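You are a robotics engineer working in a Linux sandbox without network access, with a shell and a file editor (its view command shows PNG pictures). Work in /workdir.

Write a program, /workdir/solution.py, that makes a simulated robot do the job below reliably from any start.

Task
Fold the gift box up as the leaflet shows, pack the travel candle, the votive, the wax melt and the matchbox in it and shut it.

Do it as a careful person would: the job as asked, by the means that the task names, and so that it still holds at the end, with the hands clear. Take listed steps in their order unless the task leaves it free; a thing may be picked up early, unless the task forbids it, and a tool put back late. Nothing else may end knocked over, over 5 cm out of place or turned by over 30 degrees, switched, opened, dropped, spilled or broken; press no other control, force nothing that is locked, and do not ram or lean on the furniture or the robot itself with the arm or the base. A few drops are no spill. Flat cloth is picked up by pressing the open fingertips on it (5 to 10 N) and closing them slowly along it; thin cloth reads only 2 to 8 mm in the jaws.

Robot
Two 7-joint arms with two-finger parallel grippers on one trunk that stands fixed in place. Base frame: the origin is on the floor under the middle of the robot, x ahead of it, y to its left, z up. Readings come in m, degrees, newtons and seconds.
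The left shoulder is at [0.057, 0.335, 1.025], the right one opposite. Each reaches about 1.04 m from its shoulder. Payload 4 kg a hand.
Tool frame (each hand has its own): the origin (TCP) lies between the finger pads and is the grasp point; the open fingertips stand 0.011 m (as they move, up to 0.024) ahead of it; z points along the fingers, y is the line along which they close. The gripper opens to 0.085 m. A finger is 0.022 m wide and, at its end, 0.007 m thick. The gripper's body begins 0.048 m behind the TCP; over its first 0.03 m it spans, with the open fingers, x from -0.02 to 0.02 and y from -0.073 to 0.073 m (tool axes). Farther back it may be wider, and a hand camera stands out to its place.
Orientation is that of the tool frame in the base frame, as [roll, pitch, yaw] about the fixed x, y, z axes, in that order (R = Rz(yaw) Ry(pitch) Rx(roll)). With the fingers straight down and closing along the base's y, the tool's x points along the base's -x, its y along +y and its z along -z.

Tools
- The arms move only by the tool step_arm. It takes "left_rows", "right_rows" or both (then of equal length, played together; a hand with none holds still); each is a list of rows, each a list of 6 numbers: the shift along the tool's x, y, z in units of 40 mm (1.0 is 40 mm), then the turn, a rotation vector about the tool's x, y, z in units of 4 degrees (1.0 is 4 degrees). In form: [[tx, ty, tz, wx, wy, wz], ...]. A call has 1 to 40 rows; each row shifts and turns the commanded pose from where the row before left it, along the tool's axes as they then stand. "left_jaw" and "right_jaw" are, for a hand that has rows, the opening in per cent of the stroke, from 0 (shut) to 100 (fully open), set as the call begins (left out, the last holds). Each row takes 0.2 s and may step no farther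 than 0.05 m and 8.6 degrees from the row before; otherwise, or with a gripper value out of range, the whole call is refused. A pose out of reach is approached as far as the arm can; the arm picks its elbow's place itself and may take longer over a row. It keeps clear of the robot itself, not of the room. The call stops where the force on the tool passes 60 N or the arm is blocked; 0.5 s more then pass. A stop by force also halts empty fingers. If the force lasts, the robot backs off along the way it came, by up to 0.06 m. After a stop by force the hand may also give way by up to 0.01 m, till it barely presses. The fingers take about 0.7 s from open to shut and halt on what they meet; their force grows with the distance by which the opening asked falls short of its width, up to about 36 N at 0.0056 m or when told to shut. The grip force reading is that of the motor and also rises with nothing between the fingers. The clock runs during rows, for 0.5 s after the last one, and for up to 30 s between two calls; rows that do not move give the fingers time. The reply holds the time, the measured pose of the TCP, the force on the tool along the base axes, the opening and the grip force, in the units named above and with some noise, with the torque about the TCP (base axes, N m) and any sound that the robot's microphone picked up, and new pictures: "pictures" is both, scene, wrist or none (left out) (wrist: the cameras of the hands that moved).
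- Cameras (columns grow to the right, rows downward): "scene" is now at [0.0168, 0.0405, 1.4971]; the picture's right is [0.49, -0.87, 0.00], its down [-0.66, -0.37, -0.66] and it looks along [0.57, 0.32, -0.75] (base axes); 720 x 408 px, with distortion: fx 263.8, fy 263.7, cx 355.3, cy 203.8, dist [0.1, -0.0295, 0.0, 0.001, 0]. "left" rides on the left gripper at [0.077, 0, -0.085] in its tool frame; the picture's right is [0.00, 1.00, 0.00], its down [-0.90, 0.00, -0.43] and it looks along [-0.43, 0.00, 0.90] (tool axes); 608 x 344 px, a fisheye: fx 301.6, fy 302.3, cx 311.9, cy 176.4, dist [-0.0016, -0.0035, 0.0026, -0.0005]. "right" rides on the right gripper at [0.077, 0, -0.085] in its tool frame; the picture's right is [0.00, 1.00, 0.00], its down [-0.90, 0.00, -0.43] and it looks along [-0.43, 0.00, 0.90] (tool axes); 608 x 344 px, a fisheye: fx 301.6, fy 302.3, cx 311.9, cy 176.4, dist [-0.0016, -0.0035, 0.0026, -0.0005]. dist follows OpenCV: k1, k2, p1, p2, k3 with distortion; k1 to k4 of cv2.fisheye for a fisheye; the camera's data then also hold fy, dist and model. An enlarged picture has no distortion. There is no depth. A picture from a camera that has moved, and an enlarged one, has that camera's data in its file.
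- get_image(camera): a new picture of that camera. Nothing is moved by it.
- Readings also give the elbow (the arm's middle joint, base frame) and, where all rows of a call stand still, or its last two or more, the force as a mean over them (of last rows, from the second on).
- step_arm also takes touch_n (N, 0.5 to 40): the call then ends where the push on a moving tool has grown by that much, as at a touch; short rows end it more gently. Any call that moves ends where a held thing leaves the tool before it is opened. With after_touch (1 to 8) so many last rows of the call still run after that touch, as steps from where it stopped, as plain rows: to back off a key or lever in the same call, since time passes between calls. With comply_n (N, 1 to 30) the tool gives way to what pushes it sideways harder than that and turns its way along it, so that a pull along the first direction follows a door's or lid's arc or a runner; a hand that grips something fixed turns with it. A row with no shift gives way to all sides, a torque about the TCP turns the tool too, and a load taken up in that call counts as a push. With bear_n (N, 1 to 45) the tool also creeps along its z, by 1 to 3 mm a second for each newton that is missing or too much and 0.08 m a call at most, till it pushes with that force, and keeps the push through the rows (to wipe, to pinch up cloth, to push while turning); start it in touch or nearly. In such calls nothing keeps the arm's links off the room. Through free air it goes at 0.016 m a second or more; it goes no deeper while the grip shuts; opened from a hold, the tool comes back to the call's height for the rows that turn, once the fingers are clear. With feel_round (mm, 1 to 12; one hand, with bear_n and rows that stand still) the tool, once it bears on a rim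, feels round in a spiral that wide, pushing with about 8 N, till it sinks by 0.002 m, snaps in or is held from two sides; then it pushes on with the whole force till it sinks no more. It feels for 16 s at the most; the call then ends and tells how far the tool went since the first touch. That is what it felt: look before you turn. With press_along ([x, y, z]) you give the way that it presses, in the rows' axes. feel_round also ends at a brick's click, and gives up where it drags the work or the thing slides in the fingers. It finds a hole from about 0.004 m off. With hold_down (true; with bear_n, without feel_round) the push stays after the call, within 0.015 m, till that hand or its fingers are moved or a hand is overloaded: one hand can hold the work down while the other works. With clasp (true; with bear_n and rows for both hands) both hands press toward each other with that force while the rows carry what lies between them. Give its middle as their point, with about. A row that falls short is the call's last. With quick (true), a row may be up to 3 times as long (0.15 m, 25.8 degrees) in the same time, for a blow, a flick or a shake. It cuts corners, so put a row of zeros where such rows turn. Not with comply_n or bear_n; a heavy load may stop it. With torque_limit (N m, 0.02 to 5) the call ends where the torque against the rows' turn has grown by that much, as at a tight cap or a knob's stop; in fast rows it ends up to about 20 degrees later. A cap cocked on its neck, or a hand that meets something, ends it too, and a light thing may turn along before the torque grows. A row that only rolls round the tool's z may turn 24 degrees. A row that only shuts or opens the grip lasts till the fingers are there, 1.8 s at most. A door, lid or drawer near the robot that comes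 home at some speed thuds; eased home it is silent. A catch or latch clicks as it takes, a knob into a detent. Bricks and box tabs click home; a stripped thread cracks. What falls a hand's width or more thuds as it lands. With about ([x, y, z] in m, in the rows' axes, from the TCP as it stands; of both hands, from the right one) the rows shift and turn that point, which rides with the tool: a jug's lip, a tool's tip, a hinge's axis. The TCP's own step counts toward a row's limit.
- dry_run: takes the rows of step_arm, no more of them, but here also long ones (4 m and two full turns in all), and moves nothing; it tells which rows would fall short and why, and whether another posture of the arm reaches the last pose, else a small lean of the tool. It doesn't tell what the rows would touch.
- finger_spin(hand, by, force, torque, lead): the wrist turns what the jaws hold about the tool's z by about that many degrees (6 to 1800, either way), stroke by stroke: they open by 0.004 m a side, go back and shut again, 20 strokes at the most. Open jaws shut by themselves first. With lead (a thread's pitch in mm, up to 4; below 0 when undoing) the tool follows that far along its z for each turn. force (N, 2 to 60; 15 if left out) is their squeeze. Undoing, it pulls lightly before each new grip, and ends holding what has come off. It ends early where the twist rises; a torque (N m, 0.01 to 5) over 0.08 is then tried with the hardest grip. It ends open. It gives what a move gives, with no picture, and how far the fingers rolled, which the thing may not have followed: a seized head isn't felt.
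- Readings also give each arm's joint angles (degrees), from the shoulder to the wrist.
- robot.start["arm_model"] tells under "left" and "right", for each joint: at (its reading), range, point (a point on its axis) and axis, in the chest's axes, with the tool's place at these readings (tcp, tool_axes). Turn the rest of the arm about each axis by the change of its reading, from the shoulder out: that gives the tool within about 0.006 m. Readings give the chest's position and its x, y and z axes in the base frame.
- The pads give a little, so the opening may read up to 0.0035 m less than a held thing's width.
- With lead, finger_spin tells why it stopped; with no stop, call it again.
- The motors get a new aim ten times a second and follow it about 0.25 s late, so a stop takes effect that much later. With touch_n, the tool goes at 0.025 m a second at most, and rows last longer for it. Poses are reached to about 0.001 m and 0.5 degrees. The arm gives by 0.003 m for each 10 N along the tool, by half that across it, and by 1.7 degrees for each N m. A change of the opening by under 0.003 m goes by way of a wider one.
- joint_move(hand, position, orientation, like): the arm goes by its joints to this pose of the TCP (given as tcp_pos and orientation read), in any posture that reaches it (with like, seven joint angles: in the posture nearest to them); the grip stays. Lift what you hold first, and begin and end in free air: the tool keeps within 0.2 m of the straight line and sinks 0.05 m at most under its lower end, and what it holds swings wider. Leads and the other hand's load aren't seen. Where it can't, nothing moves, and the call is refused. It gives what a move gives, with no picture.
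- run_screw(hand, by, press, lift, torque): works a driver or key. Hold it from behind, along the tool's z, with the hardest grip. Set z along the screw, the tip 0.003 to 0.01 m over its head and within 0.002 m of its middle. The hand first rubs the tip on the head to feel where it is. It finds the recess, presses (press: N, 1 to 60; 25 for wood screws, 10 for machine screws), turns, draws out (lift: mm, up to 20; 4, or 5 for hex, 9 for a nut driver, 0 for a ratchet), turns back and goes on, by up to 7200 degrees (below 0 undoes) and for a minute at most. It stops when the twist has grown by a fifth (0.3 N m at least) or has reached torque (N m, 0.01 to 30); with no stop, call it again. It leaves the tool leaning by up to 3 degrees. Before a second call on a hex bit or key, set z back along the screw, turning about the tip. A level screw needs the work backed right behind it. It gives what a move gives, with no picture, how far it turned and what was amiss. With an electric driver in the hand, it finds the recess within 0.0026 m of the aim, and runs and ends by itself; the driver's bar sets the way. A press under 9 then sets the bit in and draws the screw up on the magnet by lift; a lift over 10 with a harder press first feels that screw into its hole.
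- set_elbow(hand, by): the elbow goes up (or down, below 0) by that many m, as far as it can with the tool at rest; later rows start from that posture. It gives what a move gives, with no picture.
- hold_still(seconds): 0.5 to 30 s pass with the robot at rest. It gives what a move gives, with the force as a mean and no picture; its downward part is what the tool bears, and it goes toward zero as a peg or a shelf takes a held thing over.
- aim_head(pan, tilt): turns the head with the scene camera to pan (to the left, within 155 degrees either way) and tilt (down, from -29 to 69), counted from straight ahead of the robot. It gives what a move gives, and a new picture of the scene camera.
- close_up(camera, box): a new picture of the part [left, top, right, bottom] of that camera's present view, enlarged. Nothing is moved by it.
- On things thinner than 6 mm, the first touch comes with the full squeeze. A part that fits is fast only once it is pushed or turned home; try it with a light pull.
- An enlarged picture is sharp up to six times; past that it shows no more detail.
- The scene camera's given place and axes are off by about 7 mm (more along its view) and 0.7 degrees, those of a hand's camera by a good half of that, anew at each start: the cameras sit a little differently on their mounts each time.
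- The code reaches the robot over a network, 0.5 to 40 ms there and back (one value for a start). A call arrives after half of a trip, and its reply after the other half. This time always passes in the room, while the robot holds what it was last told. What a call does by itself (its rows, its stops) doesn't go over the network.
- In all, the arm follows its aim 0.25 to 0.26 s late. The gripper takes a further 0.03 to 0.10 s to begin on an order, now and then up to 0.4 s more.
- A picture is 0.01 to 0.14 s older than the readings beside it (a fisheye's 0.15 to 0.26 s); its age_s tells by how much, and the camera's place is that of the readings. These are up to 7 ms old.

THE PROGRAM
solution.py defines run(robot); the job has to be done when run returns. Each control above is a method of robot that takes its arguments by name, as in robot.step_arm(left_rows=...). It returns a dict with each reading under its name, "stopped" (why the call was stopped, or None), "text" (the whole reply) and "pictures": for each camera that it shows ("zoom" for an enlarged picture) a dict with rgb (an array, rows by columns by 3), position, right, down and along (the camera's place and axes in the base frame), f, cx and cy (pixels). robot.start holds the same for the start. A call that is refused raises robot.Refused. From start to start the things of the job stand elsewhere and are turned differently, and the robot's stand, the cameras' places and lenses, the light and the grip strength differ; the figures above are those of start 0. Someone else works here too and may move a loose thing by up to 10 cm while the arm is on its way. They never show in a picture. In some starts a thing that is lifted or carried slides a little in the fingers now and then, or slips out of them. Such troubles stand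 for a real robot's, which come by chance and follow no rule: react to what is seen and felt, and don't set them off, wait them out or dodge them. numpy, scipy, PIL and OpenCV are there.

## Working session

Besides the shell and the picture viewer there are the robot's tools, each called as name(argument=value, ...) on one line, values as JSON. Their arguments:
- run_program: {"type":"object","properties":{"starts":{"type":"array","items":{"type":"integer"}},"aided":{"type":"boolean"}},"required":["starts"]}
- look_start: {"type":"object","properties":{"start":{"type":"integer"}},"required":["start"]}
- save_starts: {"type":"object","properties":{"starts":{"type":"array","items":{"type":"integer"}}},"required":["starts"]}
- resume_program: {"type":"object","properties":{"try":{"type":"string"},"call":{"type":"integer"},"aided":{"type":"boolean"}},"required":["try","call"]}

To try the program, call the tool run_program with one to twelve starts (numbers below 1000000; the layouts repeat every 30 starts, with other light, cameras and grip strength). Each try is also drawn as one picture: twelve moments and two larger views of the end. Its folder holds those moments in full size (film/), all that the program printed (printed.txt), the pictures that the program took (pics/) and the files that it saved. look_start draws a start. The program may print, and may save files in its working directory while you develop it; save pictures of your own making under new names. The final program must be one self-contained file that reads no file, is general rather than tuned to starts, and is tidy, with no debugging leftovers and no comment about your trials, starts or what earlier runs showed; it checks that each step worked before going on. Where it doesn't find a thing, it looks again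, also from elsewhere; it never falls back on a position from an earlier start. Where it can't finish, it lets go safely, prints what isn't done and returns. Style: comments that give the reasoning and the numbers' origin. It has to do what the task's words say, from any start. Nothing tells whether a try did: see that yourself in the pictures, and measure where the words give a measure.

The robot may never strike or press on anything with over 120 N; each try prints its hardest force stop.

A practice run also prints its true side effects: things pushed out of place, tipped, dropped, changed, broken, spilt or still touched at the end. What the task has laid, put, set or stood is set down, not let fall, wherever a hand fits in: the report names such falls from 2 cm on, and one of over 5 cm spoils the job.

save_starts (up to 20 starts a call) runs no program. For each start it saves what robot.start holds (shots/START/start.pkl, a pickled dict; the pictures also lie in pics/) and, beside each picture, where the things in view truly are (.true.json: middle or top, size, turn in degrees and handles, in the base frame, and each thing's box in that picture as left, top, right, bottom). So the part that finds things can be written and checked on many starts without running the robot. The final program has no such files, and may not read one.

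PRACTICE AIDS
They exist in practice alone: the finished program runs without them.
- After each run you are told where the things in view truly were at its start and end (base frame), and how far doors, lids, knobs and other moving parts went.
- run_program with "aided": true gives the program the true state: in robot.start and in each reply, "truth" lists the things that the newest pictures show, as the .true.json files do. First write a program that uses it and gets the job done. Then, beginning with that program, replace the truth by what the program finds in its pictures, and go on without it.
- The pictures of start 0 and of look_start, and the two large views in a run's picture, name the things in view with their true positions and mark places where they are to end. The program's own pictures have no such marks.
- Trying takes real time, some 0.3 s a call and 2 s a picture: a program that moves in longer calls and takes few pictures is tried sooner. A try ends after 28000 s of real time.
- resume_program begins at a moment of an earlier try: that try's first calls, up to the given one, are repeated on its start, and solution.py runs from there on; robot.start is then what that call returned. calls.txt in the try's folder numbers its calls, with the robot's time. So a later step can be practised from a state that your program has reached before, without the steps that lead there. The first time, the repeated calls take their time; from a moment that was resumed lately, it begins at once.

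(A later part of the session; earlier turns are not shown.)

View /workdir/pics/m0.png

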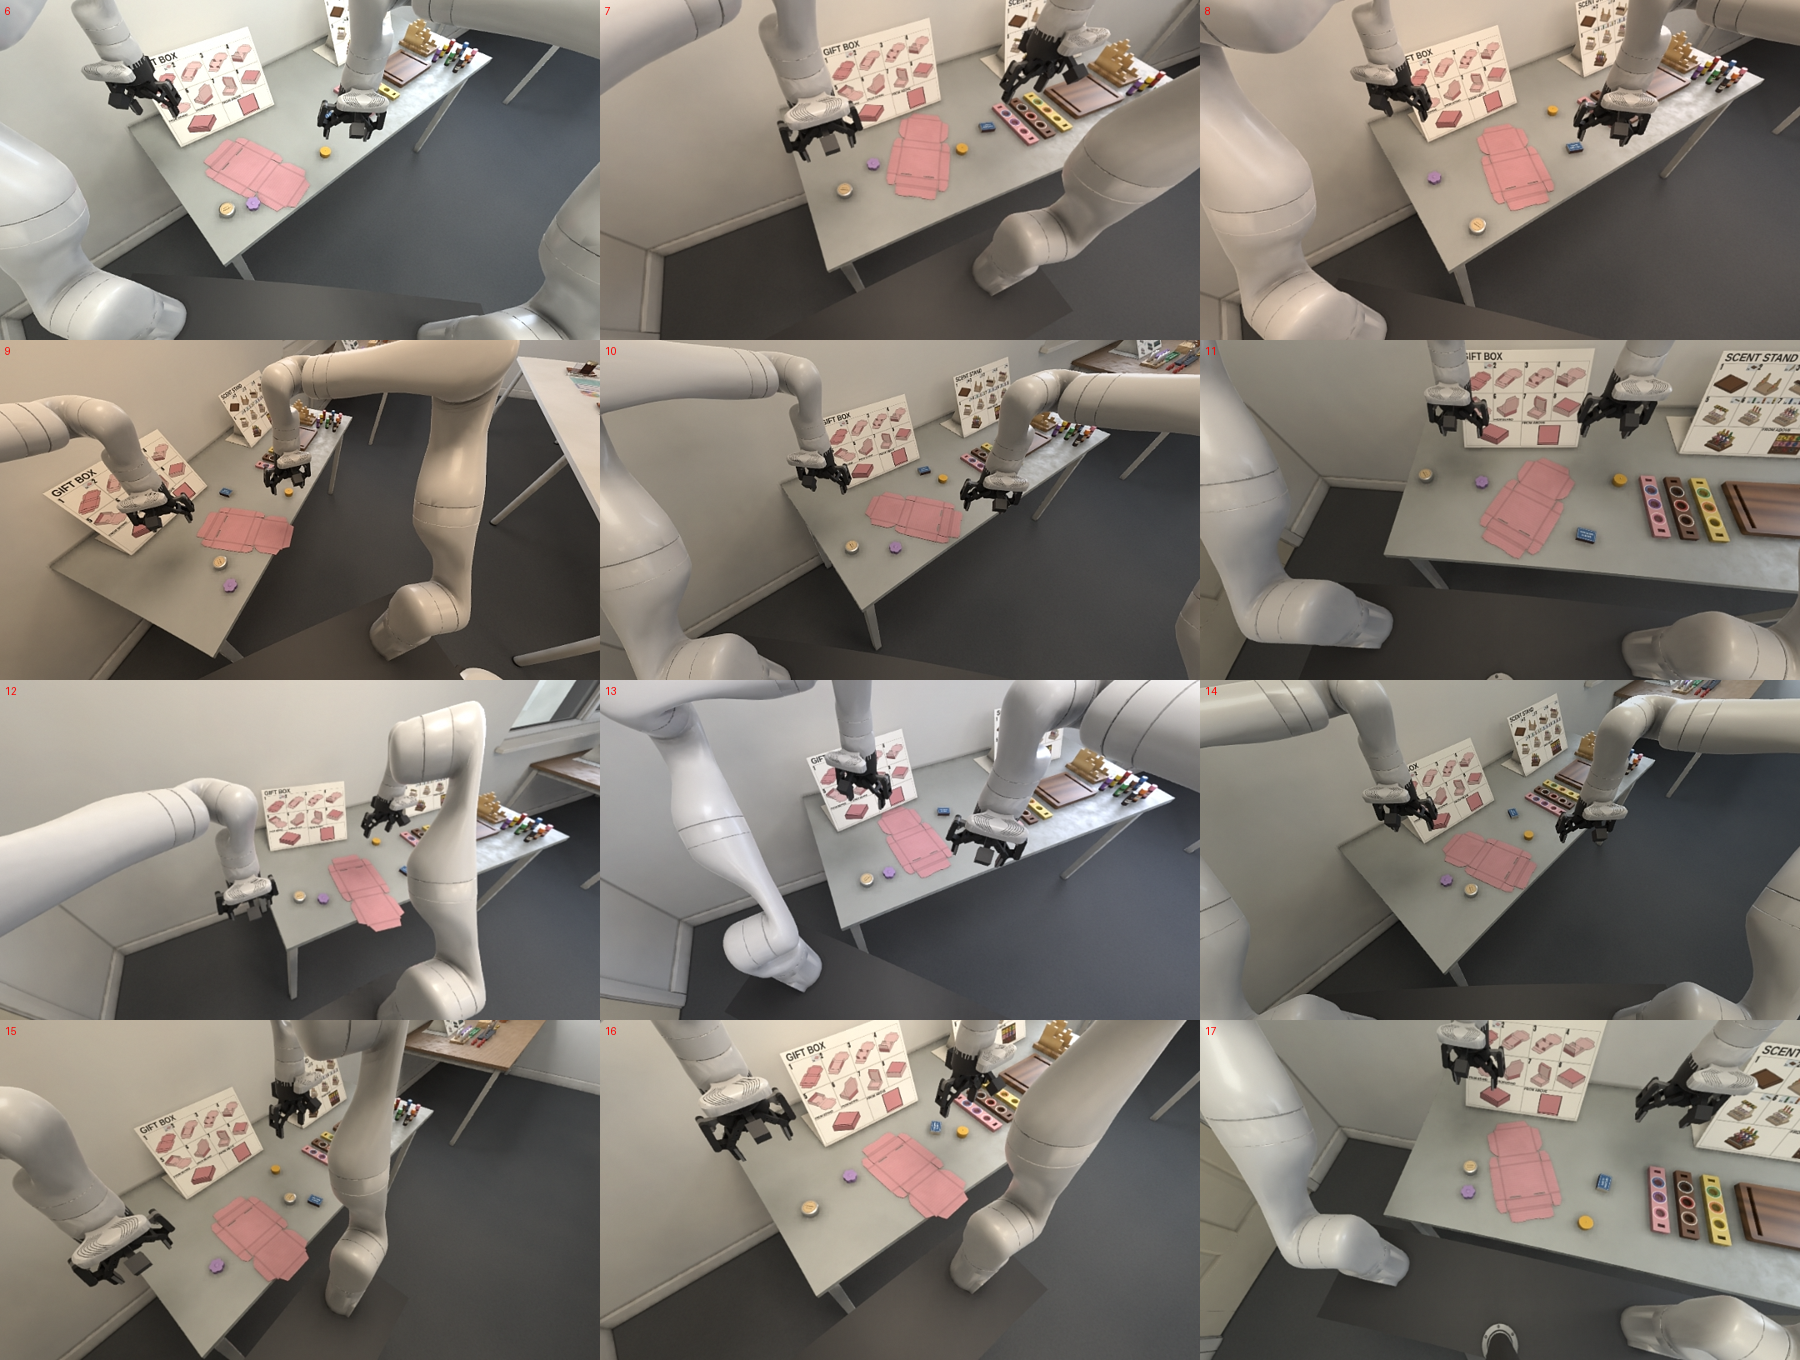

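View /workdir/pics/m1.png

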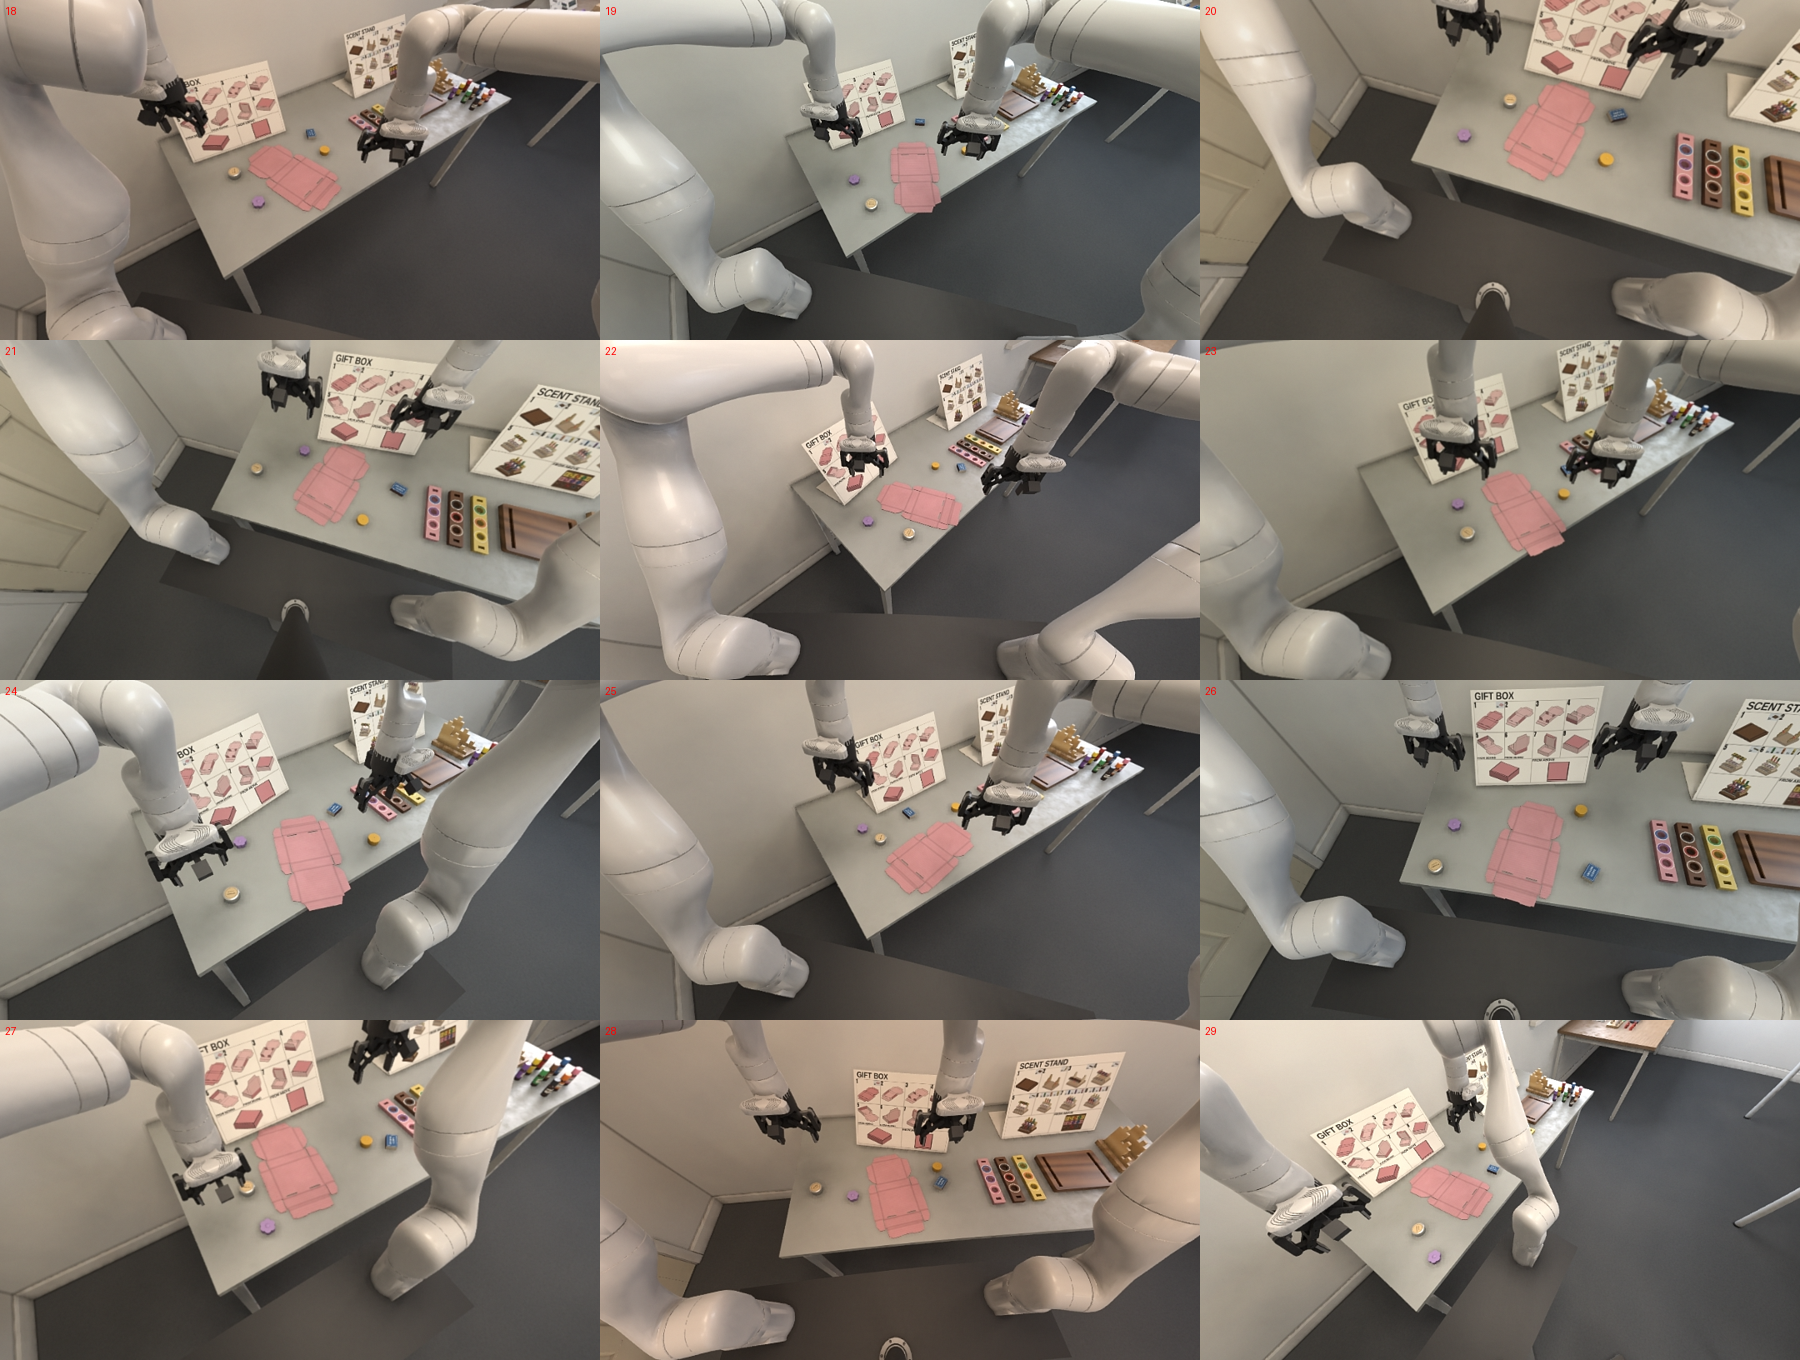

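run_program(starts=[3], aided=true)

```text
start 3: the program ran to its end; ended at 0 s after 4 calls; force stops 0; side effects: none; picture: runs/003_start3/film.png
truly, at the start (base frame, m): gift box middle [0.428, -0.037, 0.741], turned -131.0 degrees; travel candle middle [0.375, 0.298, 0.753], turned 21.0 degrees; gift box inside top [0.429, -0.038, 0.743], turned -131.0 degrees; votive middle [0.46, -0.267, 0.754], turned -161.0 degrees; wax melt middle [0.649, 0.072, 0.749], turned 4.0 degrees; matchbox middle [0.614, -0.29, 0.748], turned -97.0 degrees; gift box right back ear middle [0.431, -0.157, 0.741], turned to 0.0 degrees (shut 90.0, open 0.0); gift box right lid wing middle [0.498, -0.202, 0.741], turned to 0.0 degrees (shut 90.0, open 0.0); gift box right side middle [0.369, -0.105, 0.741], turned to 0.0 degrees (shut 90.0, open 0.0); gift box left front ear middle [0.423, 0.084, 0.741], turned to 0.0 degrees (shut 90.0, open 0.0); gift box back wall middle [0.49, -0.091, 0.741], turned to -0.0 degrees (shut 90.0, open 0.0); gift box lid middle [0.548, -0.14, 0.741], turned to -0.0 degrees (shut 90.0, open 0.0); gift box left side middle [0.486, 0.03, 0.741], turned to 0.0 degrees (shut 90.0, open 0.0); gift box inner wall middle [0.334, 0.043, 0.741], turned to 0.0 degrees (shut 90.0, open 0.0); gift box wall top middle [0.35, 0.03, 0.741], turned to 0.0 degrees (shut 90.0, open 0.0); gift box right front ear middle [0.307, -0.051, 0.741], turned to -0.0 degrees (shut 90.0, open 0.0)
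truly, at the end (base frame, m): gift box middle [0.428, -0.037, 0.741], turned -131.0 degrees; travel candle middle [0.375, 0.298, 0.753], turned 21.0 degrees; gift box inside top [0.429, -0.038, 0.743], turned -131.0 degrees; votive middle [0.46, -0.267, 0.754], turned -161.0 degrees; wax melt middle [0.649, 0.072, 0.749], turned 4.0 degrees; matchbox middle [0.614, -0.29, 0.748], turned -97.0 degrees; gift box right back ear middle [0.431, -0.157, 0.741], turned to 0.0 degrees (shut 90.0, open 0.0); gift box right lid wing middle [0.498, -0.202, 0.741], turned to 0.0 degrees (shut 90.0, open 0.0); gift box right side middle [0.369, -0.105, 0.741], turned to 0.0 degrees (shut 90.0, open 0.0); gift box left front ear middle [0.423, 0.084, 0.741], turned to 0.0 degrees (shut 90.0, open 0.0); gift box back wall middle [0.49, -0.091, 0.741], turned to -0.0 degrees (shut 90.0, open 0.0); gift box lid middle [0.548, -0.14, 0.741], turned to -0.0 degrees (shut 90.0, open 0.0); gift box left side middle [0.486, 0.03, 0.741], turned to 0.0 degrees (shut 90.0, open 0.0); gift box inner wall middle [0.334, 0.043, 0.741], turned to 0.0 degrees (shut 90.0, open 0.0); gift box wall top middle [0.35, 0.03, 0.741], turned to 0.0 degrees (shut 90.0, open 0.0); gift box right front ear middle [0.307, -0.051, 0.741], turned to -0.0 degrees (shut 90.0, open 0.0)
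truly, parts that move: gift box right back ear turns from 90 (shut) to 0 (open) degrees: 0 at the start, 0 to 0 on the way, 0 at the end; gift box right lid wing turns from 90 (shut) to 0 (open) degrees: 0 at the start, 0 to 0 on the way, 0 at the end; gift box right side turns from 90 (shut) to 0 (open) degrees: 0 at the start, 0 to 0 on the way, 0 at the end; gift box left front ear turns from 90 (shut) to 0 (open) degrees: 0 at the start, 0 to 0 on the way, 0 at the end; gift box back wall turns from 90 (shut) to 0 (open) degrees: -0 at the start, -0 to -0 on the way, -0 at the end; gift box lid turns from 90 (shut) to 0 (open) degrees: -0 at the start, -0 to -0 on the way, -0 at the end; gift box left side turns from 90 (shut) to 0 (open) degrees: 0 at the start, 0 to 0 on the way, 0 at the end; gift box inner wall turns from 90 (shut) to 0 (open) degrees: 0 at the start, 0 to 0 on the way, 0 at the end
3.45 times; it has an f, cx and cy of its own
{'position': array([0.0172, 0.0079, 1.4853]), 'right': array([ 0.1086, -0.9941,  0.    ]), 'down': array([-0.8395, -0.0917, -0.5355]), 'along': array([ 0.5323,  0.0582, -0.8445]), 'f': 982.4, 'cx': 209.8, 'cy': 150.6, 'age_s': 0.042} (411, 720, 3)
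```

```bash
cd /workdir; ls -R runs/003_start3; cat runs/003_start3/calls.txt
```

```text
runs/003_start3:
calls.txt
film
film.png
pics
printed.txt
solution.py

runs/003_start3/film:
00_0s.png
01_0s.png
02_0s.png
03_0s.png
04_0s.png
05_0s.png
06_0s.png
07_0s.png
08_0s.png
09_0s.png
10_0s.png
11_0s.png

runs/003_start3/pics:
000_left.json
000_left.png
000_right.json
000_right.png
000_scene.json
000_scene.png
001_zoom.json
001_zoom.png
002_zoom.json
002_zoom.png
003_zoom.json
003_zoom.png
004_zoom.json
004_zoom.png
1 0.0 s close_up
2 0.1 s close_up
3 0.1 s close_up
4 0.1 s close_up
```

View /workdir/runs/003_start3/pics/001_zoom.png

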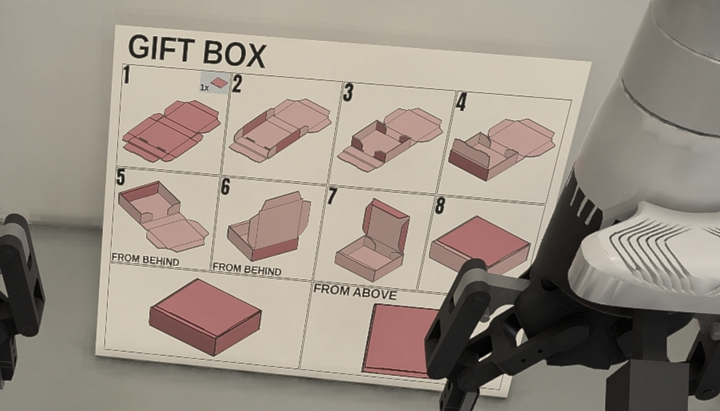

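View /workdir/runs/003_start3/pics/004_zoom.png

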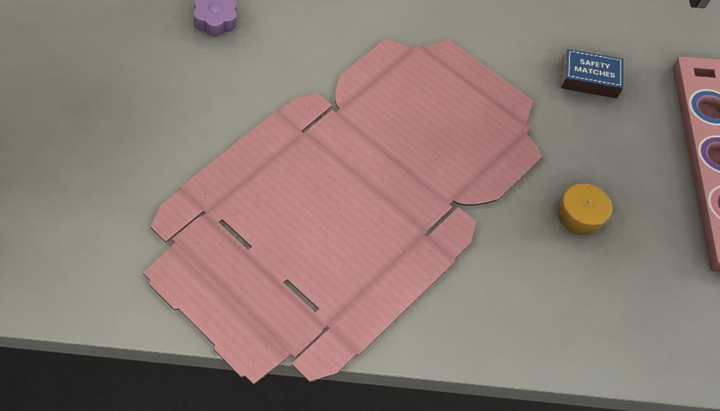

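View /workdir/runs/003_start3/film.png

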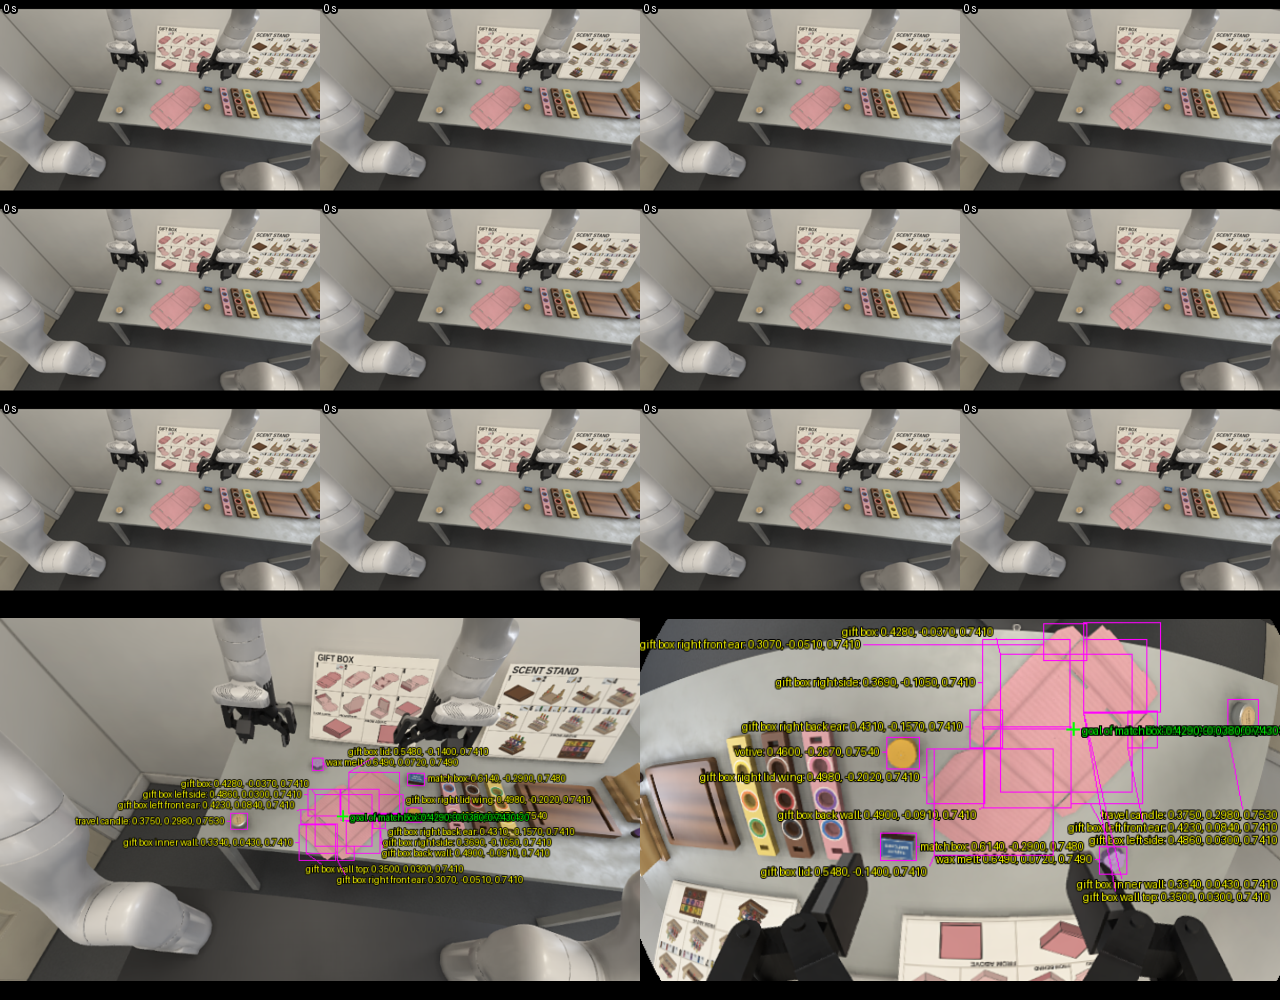

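```bash
cd /workdir; python3 -c "
import json,pickle
import numpy as np
from collections import defaultdict
A=defaultdict(lambda: defaultdict(list))
for i in range(30):
    T={}
    for c in ['scene','left','right']:
        d=json.load(open(f'shots/{i}/pics/000_{c}.true.json'))
        for t in d['things']: T[t['name']]=t
    b=T.get('gift box')
    y=np.radians(b['yaw'])
    # refine yaw from the longest baseline
    R=np.array([[np.cos(y),-np.sin(y),0],[np.sin(y),np.cos(y),0],[0,0,1]])
    for n,t in T.items():
        if n.startswith('gift'):
            for k in ['centre','pivot','top']:
                if k in t: A[n][k].append(R.T@(np.array(t[k])-b['centre']))
            if 'handles' in t:
                for j,h in enumerate(t['handles']): A[n]['h%d'%j].append(R.T@(np.array(h)-b['centre']))
            if 'axis' in t: A[n]['axis'].append(R.T@np.array(t['axis'])/1000); A[n]['so'].append(np.array(t['shut_open'])/1000)
np.set_printoptions(suppress=True)
for n in sorted(A):
    print(n, len(list(A[n].values())[0]))
    for k,v in A[n].items(): print('    ',k,np.round(np.mean(v,0)*1000,1), np.round(np.std(v,0)*1000,1))
"
cat > lib.py <<'E'
import numpy as np
from scipy.spatial.transform import Rotation as Rot
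def pose(r,h):
    return np.array(r[h+'_tcp_pos'],float), Rot.from_euler('xyz',r[h+'_orientation'],degrees=True).as_matrix()
E
cat > solution.py <<'E'
import numpy as np
from scipy.spatial.transform import Rotation as Rot
def pose(r,h):
    return np.array(r[h+'_tcp_pos'],float), Rot.from_euler('xyz',r[h+'_orientation'],degrees=True).as_matrix()
def rows(p0,R0,p1,R1):
    rv=Rot.from_matrix(R0.T@R1).as_rotvec()
    n=int(max(np.linalg.norm(p1-p0)/0.04,np.degrees(np.linalg.norm(rv))/8,1))+1
    out=[];R=R0
    for i in range(n):
        out.append(list(R.T@(p1-p0)/n/0.04)+list(np.degrees(rv)/n/4))
        R=R@Rot.from_rotvec(rv/n).as_matrix()
    return out
def run(robot):
    s=robot.start
    p,R=pose(s,'right')
    r=robot.step_arm(right_rows=rows(p,R,np.array([0.3,-0.45,1.1]),R))
    p,R=pose(s,'left')
    r=robot.step_arm(left_rows=rows(p,R,np.array([0.3,0.45,1.1]),R),pictures='scene')
    for j in range(2):
      for i in range(2):
        robot.close_up(camera="scene", box=[350+i*68,55+j*30,425+i*68,97+j*30])
    robot.close_up(camera="scene", box=[345,110,490,165])
    p,R=pose(r,'left')
    R1=Rot.from_euler('z',-131+90,degrees=True).as_matrix()@R@Rot.from_euler('y',25.5,degrees=True).as_matrix()
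    c=np.array([0.428,-0.037,0.741]); u=np.array([np.cos(np.radians(-41)),np.sin(np.radians(-41)),0])
    for d in (-0.06,0.03,0.14):
        p,R=pose(r,'left')
        p1=c+u*d+[0,0,0.19]-R1@np.array([0.077,0,-0.085])
        r=robot.step_arm(left_rows=rows(p,R,p1,R1)+[[0]*6]*2,pictures='both')
        print(r['text'])
E
```

```text
gift box 30
     centre [0. 0. 0.] [0. 0. 0.]
gift box back wall 23
     centre [ 0.2 81.8  0. ] [0.6 0.3 0. ]
     pivot [ 0.2 64.2  0. ] [0.5 0.4 0. ]
     axis [ 1. -0.  0.] [0. 0. 0.]
     so [90.  0.] [0. 0.]
gift box front wall 22
     centre [  0.  -81.8   0. ] [0.5 0.4 0. ]
     pivot [ -0.1 -64.    0. ] [0.5 0.4 0. ]
     axis [-1.  0.  0.] [0. 0. 0.]
     so [90.  0.] [0. 0.]
gift box inner wall 20
     centre [   0.2 -123.3    0. ] [0.6 0.4 0. ]
     pivot [   0.1 -105.9    0. ] [0.6 0.5 0. ]
     h0 [   0.2 -132.2    0. ] [0.7 0.4 0. ]
     axis [-1.  0.  0.] [0. 0. 0.]
     so [90.  0.] [0. 0.]
gift box inside 30
     top [0.1 1.7 2. ] [0.5 0.4 0. ]
gift box left back ear 23
     centre [-88.7  81.    0. ] [0.7 0.5 0. ]
     pivot [-89.7  60.7   0. ] [0.5 0.5 0. ]
     h0 [-81.4  95.3   0. ] [0.7 0.5 0. ]
     axis [ 1. -0.  0.] [0. 0. 0.]
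     so [90.  0.] [0. 0.]
gift box left front ear 24
     centre [-88.8 -81.9   0. ] [0.6 0.5 0. ]
     pivot [-89.7 -60.5   0. ] [0.5 0.5 0. ]
     h0 [-81.5 -97.5   0. ] [0.5 0.4 0. ]
     axis [-1.  0.  0.] [0. 0. 0.]
     so [90.  0.] [0. 0.]
gift box left lid wing 21
     centre [-79.6 160.7   0. ] [0.8 0.4 0. ]
     pivot [-66.9 158.4   0. ] [0.8 0.4 0. ]
     h0 [-85.8 168.    0. ] [0.9 0.5 0. ]
     axis [0. 1. 0.] [0. 0. 0.]
     so [90.  0.] [0. 0.]
gift box left side 26
     centre [-89.    0.1   0. ] [0.3 0.5 0. ]
     pivot [-71.5   0.1   0. ] [0.4 0.5 0. ]
     axis [0. 1. 0.] [0. 0. 0.]
     so [90.  0.] [0. 0.]
gift box lid 20
     centre [  0.1 158.3   0. ] [0.9 0.4 0. ]
     pivot [ 0.1 99.1  0. ] [0.5 0.3 0. ]
     axis [ 1. -0.  0.] [0. 0. 0.]
     so [90.  0.] [0. 0.]
gift box lid flap 13
     centre [ -0.1 230.4   0. ] [1.1 0.3 0. ]
     pivot [ -0.  217.3   0. ] [0.9 0.3 0. ]
     h0 [  0.  236.2   0. ] [1.1 0.4 0. ]
     axis [ 1. -0.  0.] [0. 0. 0.]
     so [90.  0.] [0. 0.]
gift box right back ear 21
     centre [88.9 81.   0. ] [0.6 0.6 0. ]
     pivot [89.9 60.6  0. ] [0.5 0.7 0. ]
     h0 [84.9 95.3  0. ] [0.7 0.6 0. ]
     axis [ 1. -0.  0.] [0. 0. 0.]
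     so [90.  0.] [0. 0.]
gift box right front ear 24
     centre [ 88.9 -82.    0. ] [0.5 0.6 0. ]
     pivot [ 89.8 -60.8   0. ] [0.5 0.6 0. ]
     h0 [ 84.8 -97.5   0. ] [0.6 0.7 0. ]
     axis [-1.  0.  0.] [0. 0. 0.]
     so [90.  0.] [0. 0.]
gift box right lid wing 16
     centre [ 79.8 160.7   0. ] [0.8 0.6 0. ]
     pivot [ 67.3 158.4   0. ] [0.9 0.5 0. ]
     h0 [ 86.1 167.9   0. ] [0.9 0.5 0. ]
     axis [-0. -1.  0.] [0. 0. 0.]
     so [90.  0.] [0. 0.]
gift box right side 24
     centre [89.3  0.2  0. ] [0.4 0.6 0. ]
     pivot [71.5  0.1  0. ] [0.4 0.5 0. ]
     axis [ 0. -1.  0.] [0. 0. 0.]
     so [90.  0.] [0. 0.]
gift box wall top 20
     centre [   0.  -102.6    0. ] [0.5 0.3 0. ]
     pivot [  0.1 -99.2   0. ] [0.6 0.4 0. ]
     axis [-1.  0.  0.] [0. 0. 0.]
     so [90.  0.] [0. 0.]
```

run_program(starts=[3], aided=true)

```text
start 3: the program ran to its end; ended at 15 s after 10 calls; force stops 0; side effects: none; picture: runs/004_start3/film.png
truly, at the start (base frame, m): gift box middle [0.428, -0.037, 0.741], turned -131.0 degrees; travel candle middle [0.375, 0.298, 0.753], turned 21.0 degrees; gift box inside top [0.429, -0.038, 0.743], turned -131.0 degrees; votive middle [0.46, -0.267, 0.754], turned -161.0 degrees; wax melt middle [0.649, 0.072, 0.749], turned 4.0 degrees; matchbox middle [0.614, -0.29, 0.748], turned -97.0 degrees; gift box right back ear middle [0.431, -0.157, 0.741], turned to 0.0 degrees (shut 90.0, open 0.0); gift box right lid wing middle [0.498, -0.202, 0.741], turned to 0.0 degrees (shut 90.0, open 0.0); gift box right side middle [0.369, -0.105, 0.741], turned to 0.0 degrees (shut 90.0, open 0.0); gift box left front ear middle [0.423, 0.084, 0.741], turned to 0.0 degrees (shut 90.0, open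 0.0); gift box back wall middle [0.49, -0.091, 0.741], turned to -0.0 degrees (shut 90.0, open 0.0); gift box lid middle [0.548, -0.14, 0.741], turned to -0.0 degrees (shut 90.0, open 0.0); gift box left side middle [0.486, 0.03, 0.741], turned to 0.0 degrees (shut 90.0, open 0.0); gift box inner wall middle [0.334, 0.043, 0.741], turned to 0.0 degrees (shut 90.0, open 0.0); gift box wall top middle [0.35, 0.03, 0.741], turned to 0.0 degrees (shut 90.0, open 0.0); gift box right front ear middle [0.307, -0.051, 0.741], turned to -0.0 degrees (shut 90.0, open 0.0)
truly, at the end (base frame, m): gift box middle [0.428, -0.037, 0.741], turned -131.0 degrees; travel candle middle [0.375, 0.298, 0.753], turned 21.0 degrees; gift box inside top [0.429, -0.038, 0.743], turned -131.0 degrees; votive middle [0.46, -0.267, 0.754], turned -161.0 degrees; wax melt middle [0.649, 0.072, 0.749], turned 4.0 degrees; matchbox middle [0.614, -0.29, 0.748], turned -97.0 degrees; gift box back wall middle [0.49, -0.091, 0.741], turned to -0.0 degrees (shut 90.0, open 0.0); gift box lid middle [0.548, -0.14, 0.741], turned to -0.0 degrees (shut 90.0, open 0.0); gift box left back ear middle [0.547, -0.023, 0.741], turned to 0.0 degrees (shut 90.0, open 0.0); gift box right back ear middle [0.431, -0.157, 0.741], turned to 0.0 degrees (shut 90.0, open 0.0); gift box left lid wing middle [0.601, -0.081, 0.741], turned to 0.0 degrees (shut 90.0, open 0.0); gift box right lid wing middle [0.498, -0.202, 0.741], turned to 0.0 degrees (shut 90.0, open 0.0); gift box left side middle [0.486, 0.03, 0.741], turned to 0.0 degrees (shut 90.0, open 0.0); gift box right side middle [0.369, -0.105, 0.741], turned to 0.0 degrees (shut 90.0, open 0.0); gift box lid flap middle [0.602, -0.187, 0.741],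 turned to 0.0 degrees (shut 90.0, open 0.0); gift box front wall middle [0.365, 0.016, 0.741], turned to -0.0 degrees (shut 90.0, open 0.0)
truly, parts that move: gift box right back ear turns from 90 (shut) to 0 (open) degrees: 0 at the start, 0 to 0 on the way, 0 at the end; gift box right lid wing turns from 90 (shut) to 0 (open) degrees: 0 at the start, 0 to 0 on the way, 0 at the end; gift box right side turns from 90 (shut) to 0 (open) degrees: 0 at the start, 0 to 0 on the way, 0 at the end; gift box left front ear turns from 90 (shut) to 0 (open) degrees: 0 at the start, 0 to 0 on the way, 0 at the end; gift box back wall turns from 90 (shut) to 0 (open) degrees: -0 at the start, -0 to -0 on the way, -0 at the end; gift box lid turns from 90 (shut) to 0 (open) degrees: -0 at the start, -0 to -0 on the way, -0 at the end; gift box left side turns from 90 (shut) to 0 (open) degrees: 0 at the start, 0 to 0 on the way, 0 at the end; gift box inner wall turns from 90 (shut) to 0 (open) degrees: 0 at the start, 0 to 0 on the way, 0 at the end
ngles: [22.7, 71.0, -61.6, 60.5, 44.8, 98.2, 147.0]
left_elbow: [0.4284, 0.1856, 1.1694]
right_tcp_pos: [0.2989, -0.4502, 1.1016]
right_orientation: [179.9, 0.1, -180.0]
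right_wrist_force: [0.2, -0.5, 1.1]
right_mean force: [0.27, 0.38, 0.13]
right_moment: [0.01, 0.02, -0.01]
right_gripper_width: 0.0849
right_gripper_force: 0.0
right_joint angles: [-91.7, 42.3, -122.4, 100.8, 35.6, 102.4, 149.9]
right_elbow: [0.0353, -0.6104, 1.3389]
left joints allow a turn about the tool's z of: [30.0, -360.0]
chest position: [0.0001, -0.0001, 1.0249]
chest axes: [[1.0, 0.0, 0.0], [0.0, 1.0, 0.0], [0.0, 0.0, 1.0]]
head pan, tilt: [6.2, 57.6]
time: 14.4
left_tcp_pos: [0.475, -0.0763, 0.8225]
left_orientation: [180.0, -25.5, 139.1]
left_wrist_force: [-0.1, -0.4, 0.7]
left_mean force: [0.29, 0.01, 0.11]
left_moment: [0.02, -0.05, 0.0]
left_gripper_width: 0.0854
left_gripper_force: 0.0
left_joint angles: [35.6, 79.1, -56.9, 23.7, 48.8, 112.3, 164.4]
left_elbow: [0.3987, 0.0961, 1.1088]
right_tcp_pos: [0.2989, -0.4502, 1.1016]
right_orientation: [179.9, 0.1, -180.0]
right_wrist_force: [0.1, -0.8, -0.2]
right_mean force: [-0.04, 0.1, 0.03]
right_moment: [0.03, 0.01, -0.01]
right_gripper_width: 0.0849
right_gripper_force: 0.1
right_joint angles: [-91.7, 42.3, -122.4, 100.8, 35.6, 102.4, 149.9]
right_elbow: [0.0353, -0.6104, 1.3389]
left joints allow a turn about the tool's z of: [10.0, -350.0]
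chest position: [0.0001, -0.0001, 1.0249]
chest axes: [[1.0, 0.0, 0.0], [0.0, 1.0, 0.0], [0.0, 0.0, 1.0]]
head pan, tilt: [6.2, 57.6]
time: 15.5
left_tcp_pos: [0.4864, -0.087, 0.8225]
left_orientation: [180.0, -25.5, 139.1]
left_wrist_force: [-0.4, -0.1, -0.3]
left_moment: [-0.01, 0.0, -0.03]
left_gripper_width: 0.0854
left_gripper_force: 0.1
left_joint angles: [42.0, 83.3, -54.4, 5.8, 51.1, 118.6, 173.3]
left_elbow: [0.3768, 0.0573, 1.0807]
left hand out of reach, approached as far as the arm can: row 1 (row 1: joint 6 at its end (1 is at the shoulder); short by 0.022 m and 0.0 degrees)
right_tcp_pos: [0.2988, -0.4502, 1.1016]
right_orientation: [-180.0, 0.1, -180.0]
right_wrist_force: [0.4, 0.1, 0.1]
right_moment: [-0.01, -0.03, -0.01]
right_gripper_width: 0.0849
right_gripper_force: 0.1
right_joint angles: [-91.7, 42.3, -122.4, 100.8, 35.6, 102.4, 149.9]
right_elbow: [0.0384, -0.6117, 1.3404]
left joints allow a turn about the tool's z of: [0.0, -350.0]
chest position: [0.0001, -0.0001, 1.0249]
chest axes: [[1.0, 0.0, 0.0], [0.0, 1.0, 0.0], [0.0, 0.0, 1.0]]
head pan, tilt: [6.2, 57.6]
```

```bash
cd /workdir; ls runs/004_start3/pics; python3 -c "
from PIL import Image
import glob
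fs=sorted(glob.glob('runs/004_start3/pics/*zoom.png'))
W=Image.new('RGB',(1440,411*3))
for i,f in enumerate(fs): W.paste(Image.open(f),(720*(i%2),411*(i//2)))
W.save('pics/m.png')
fs=sorted(glob.glob('runs/004_start3/pics/*left.png'))[1:]
W=Image.new('RGB',(1216,688*2))
for i,f in enumerate(fs[:2]): W.paste(Image.open(f).resize((1216,688),Image.LANCZOS),(0,688*i))
W.save('pics/m0.png')
"
```

```text
000_left.json
000_left.png
000_right.json
000_right.png
000_scene.json
000_scene.png
002_scene.json
002_scene.png
003_zoom.json
003_zoom.png
004_zoom.json
004_zoom.png
005_zoom.json
005_zoom.png
006_zoom.json
006_zoom.png
007_zoom.json
007_zoom.png
008_left.json
008_left.png
008_scene.json
008_scene.png
009_left.json
009_left.png
009_scene.json
009_scene.png
010_left.json
010_left.png
010_scene.json
010_scene.png
```

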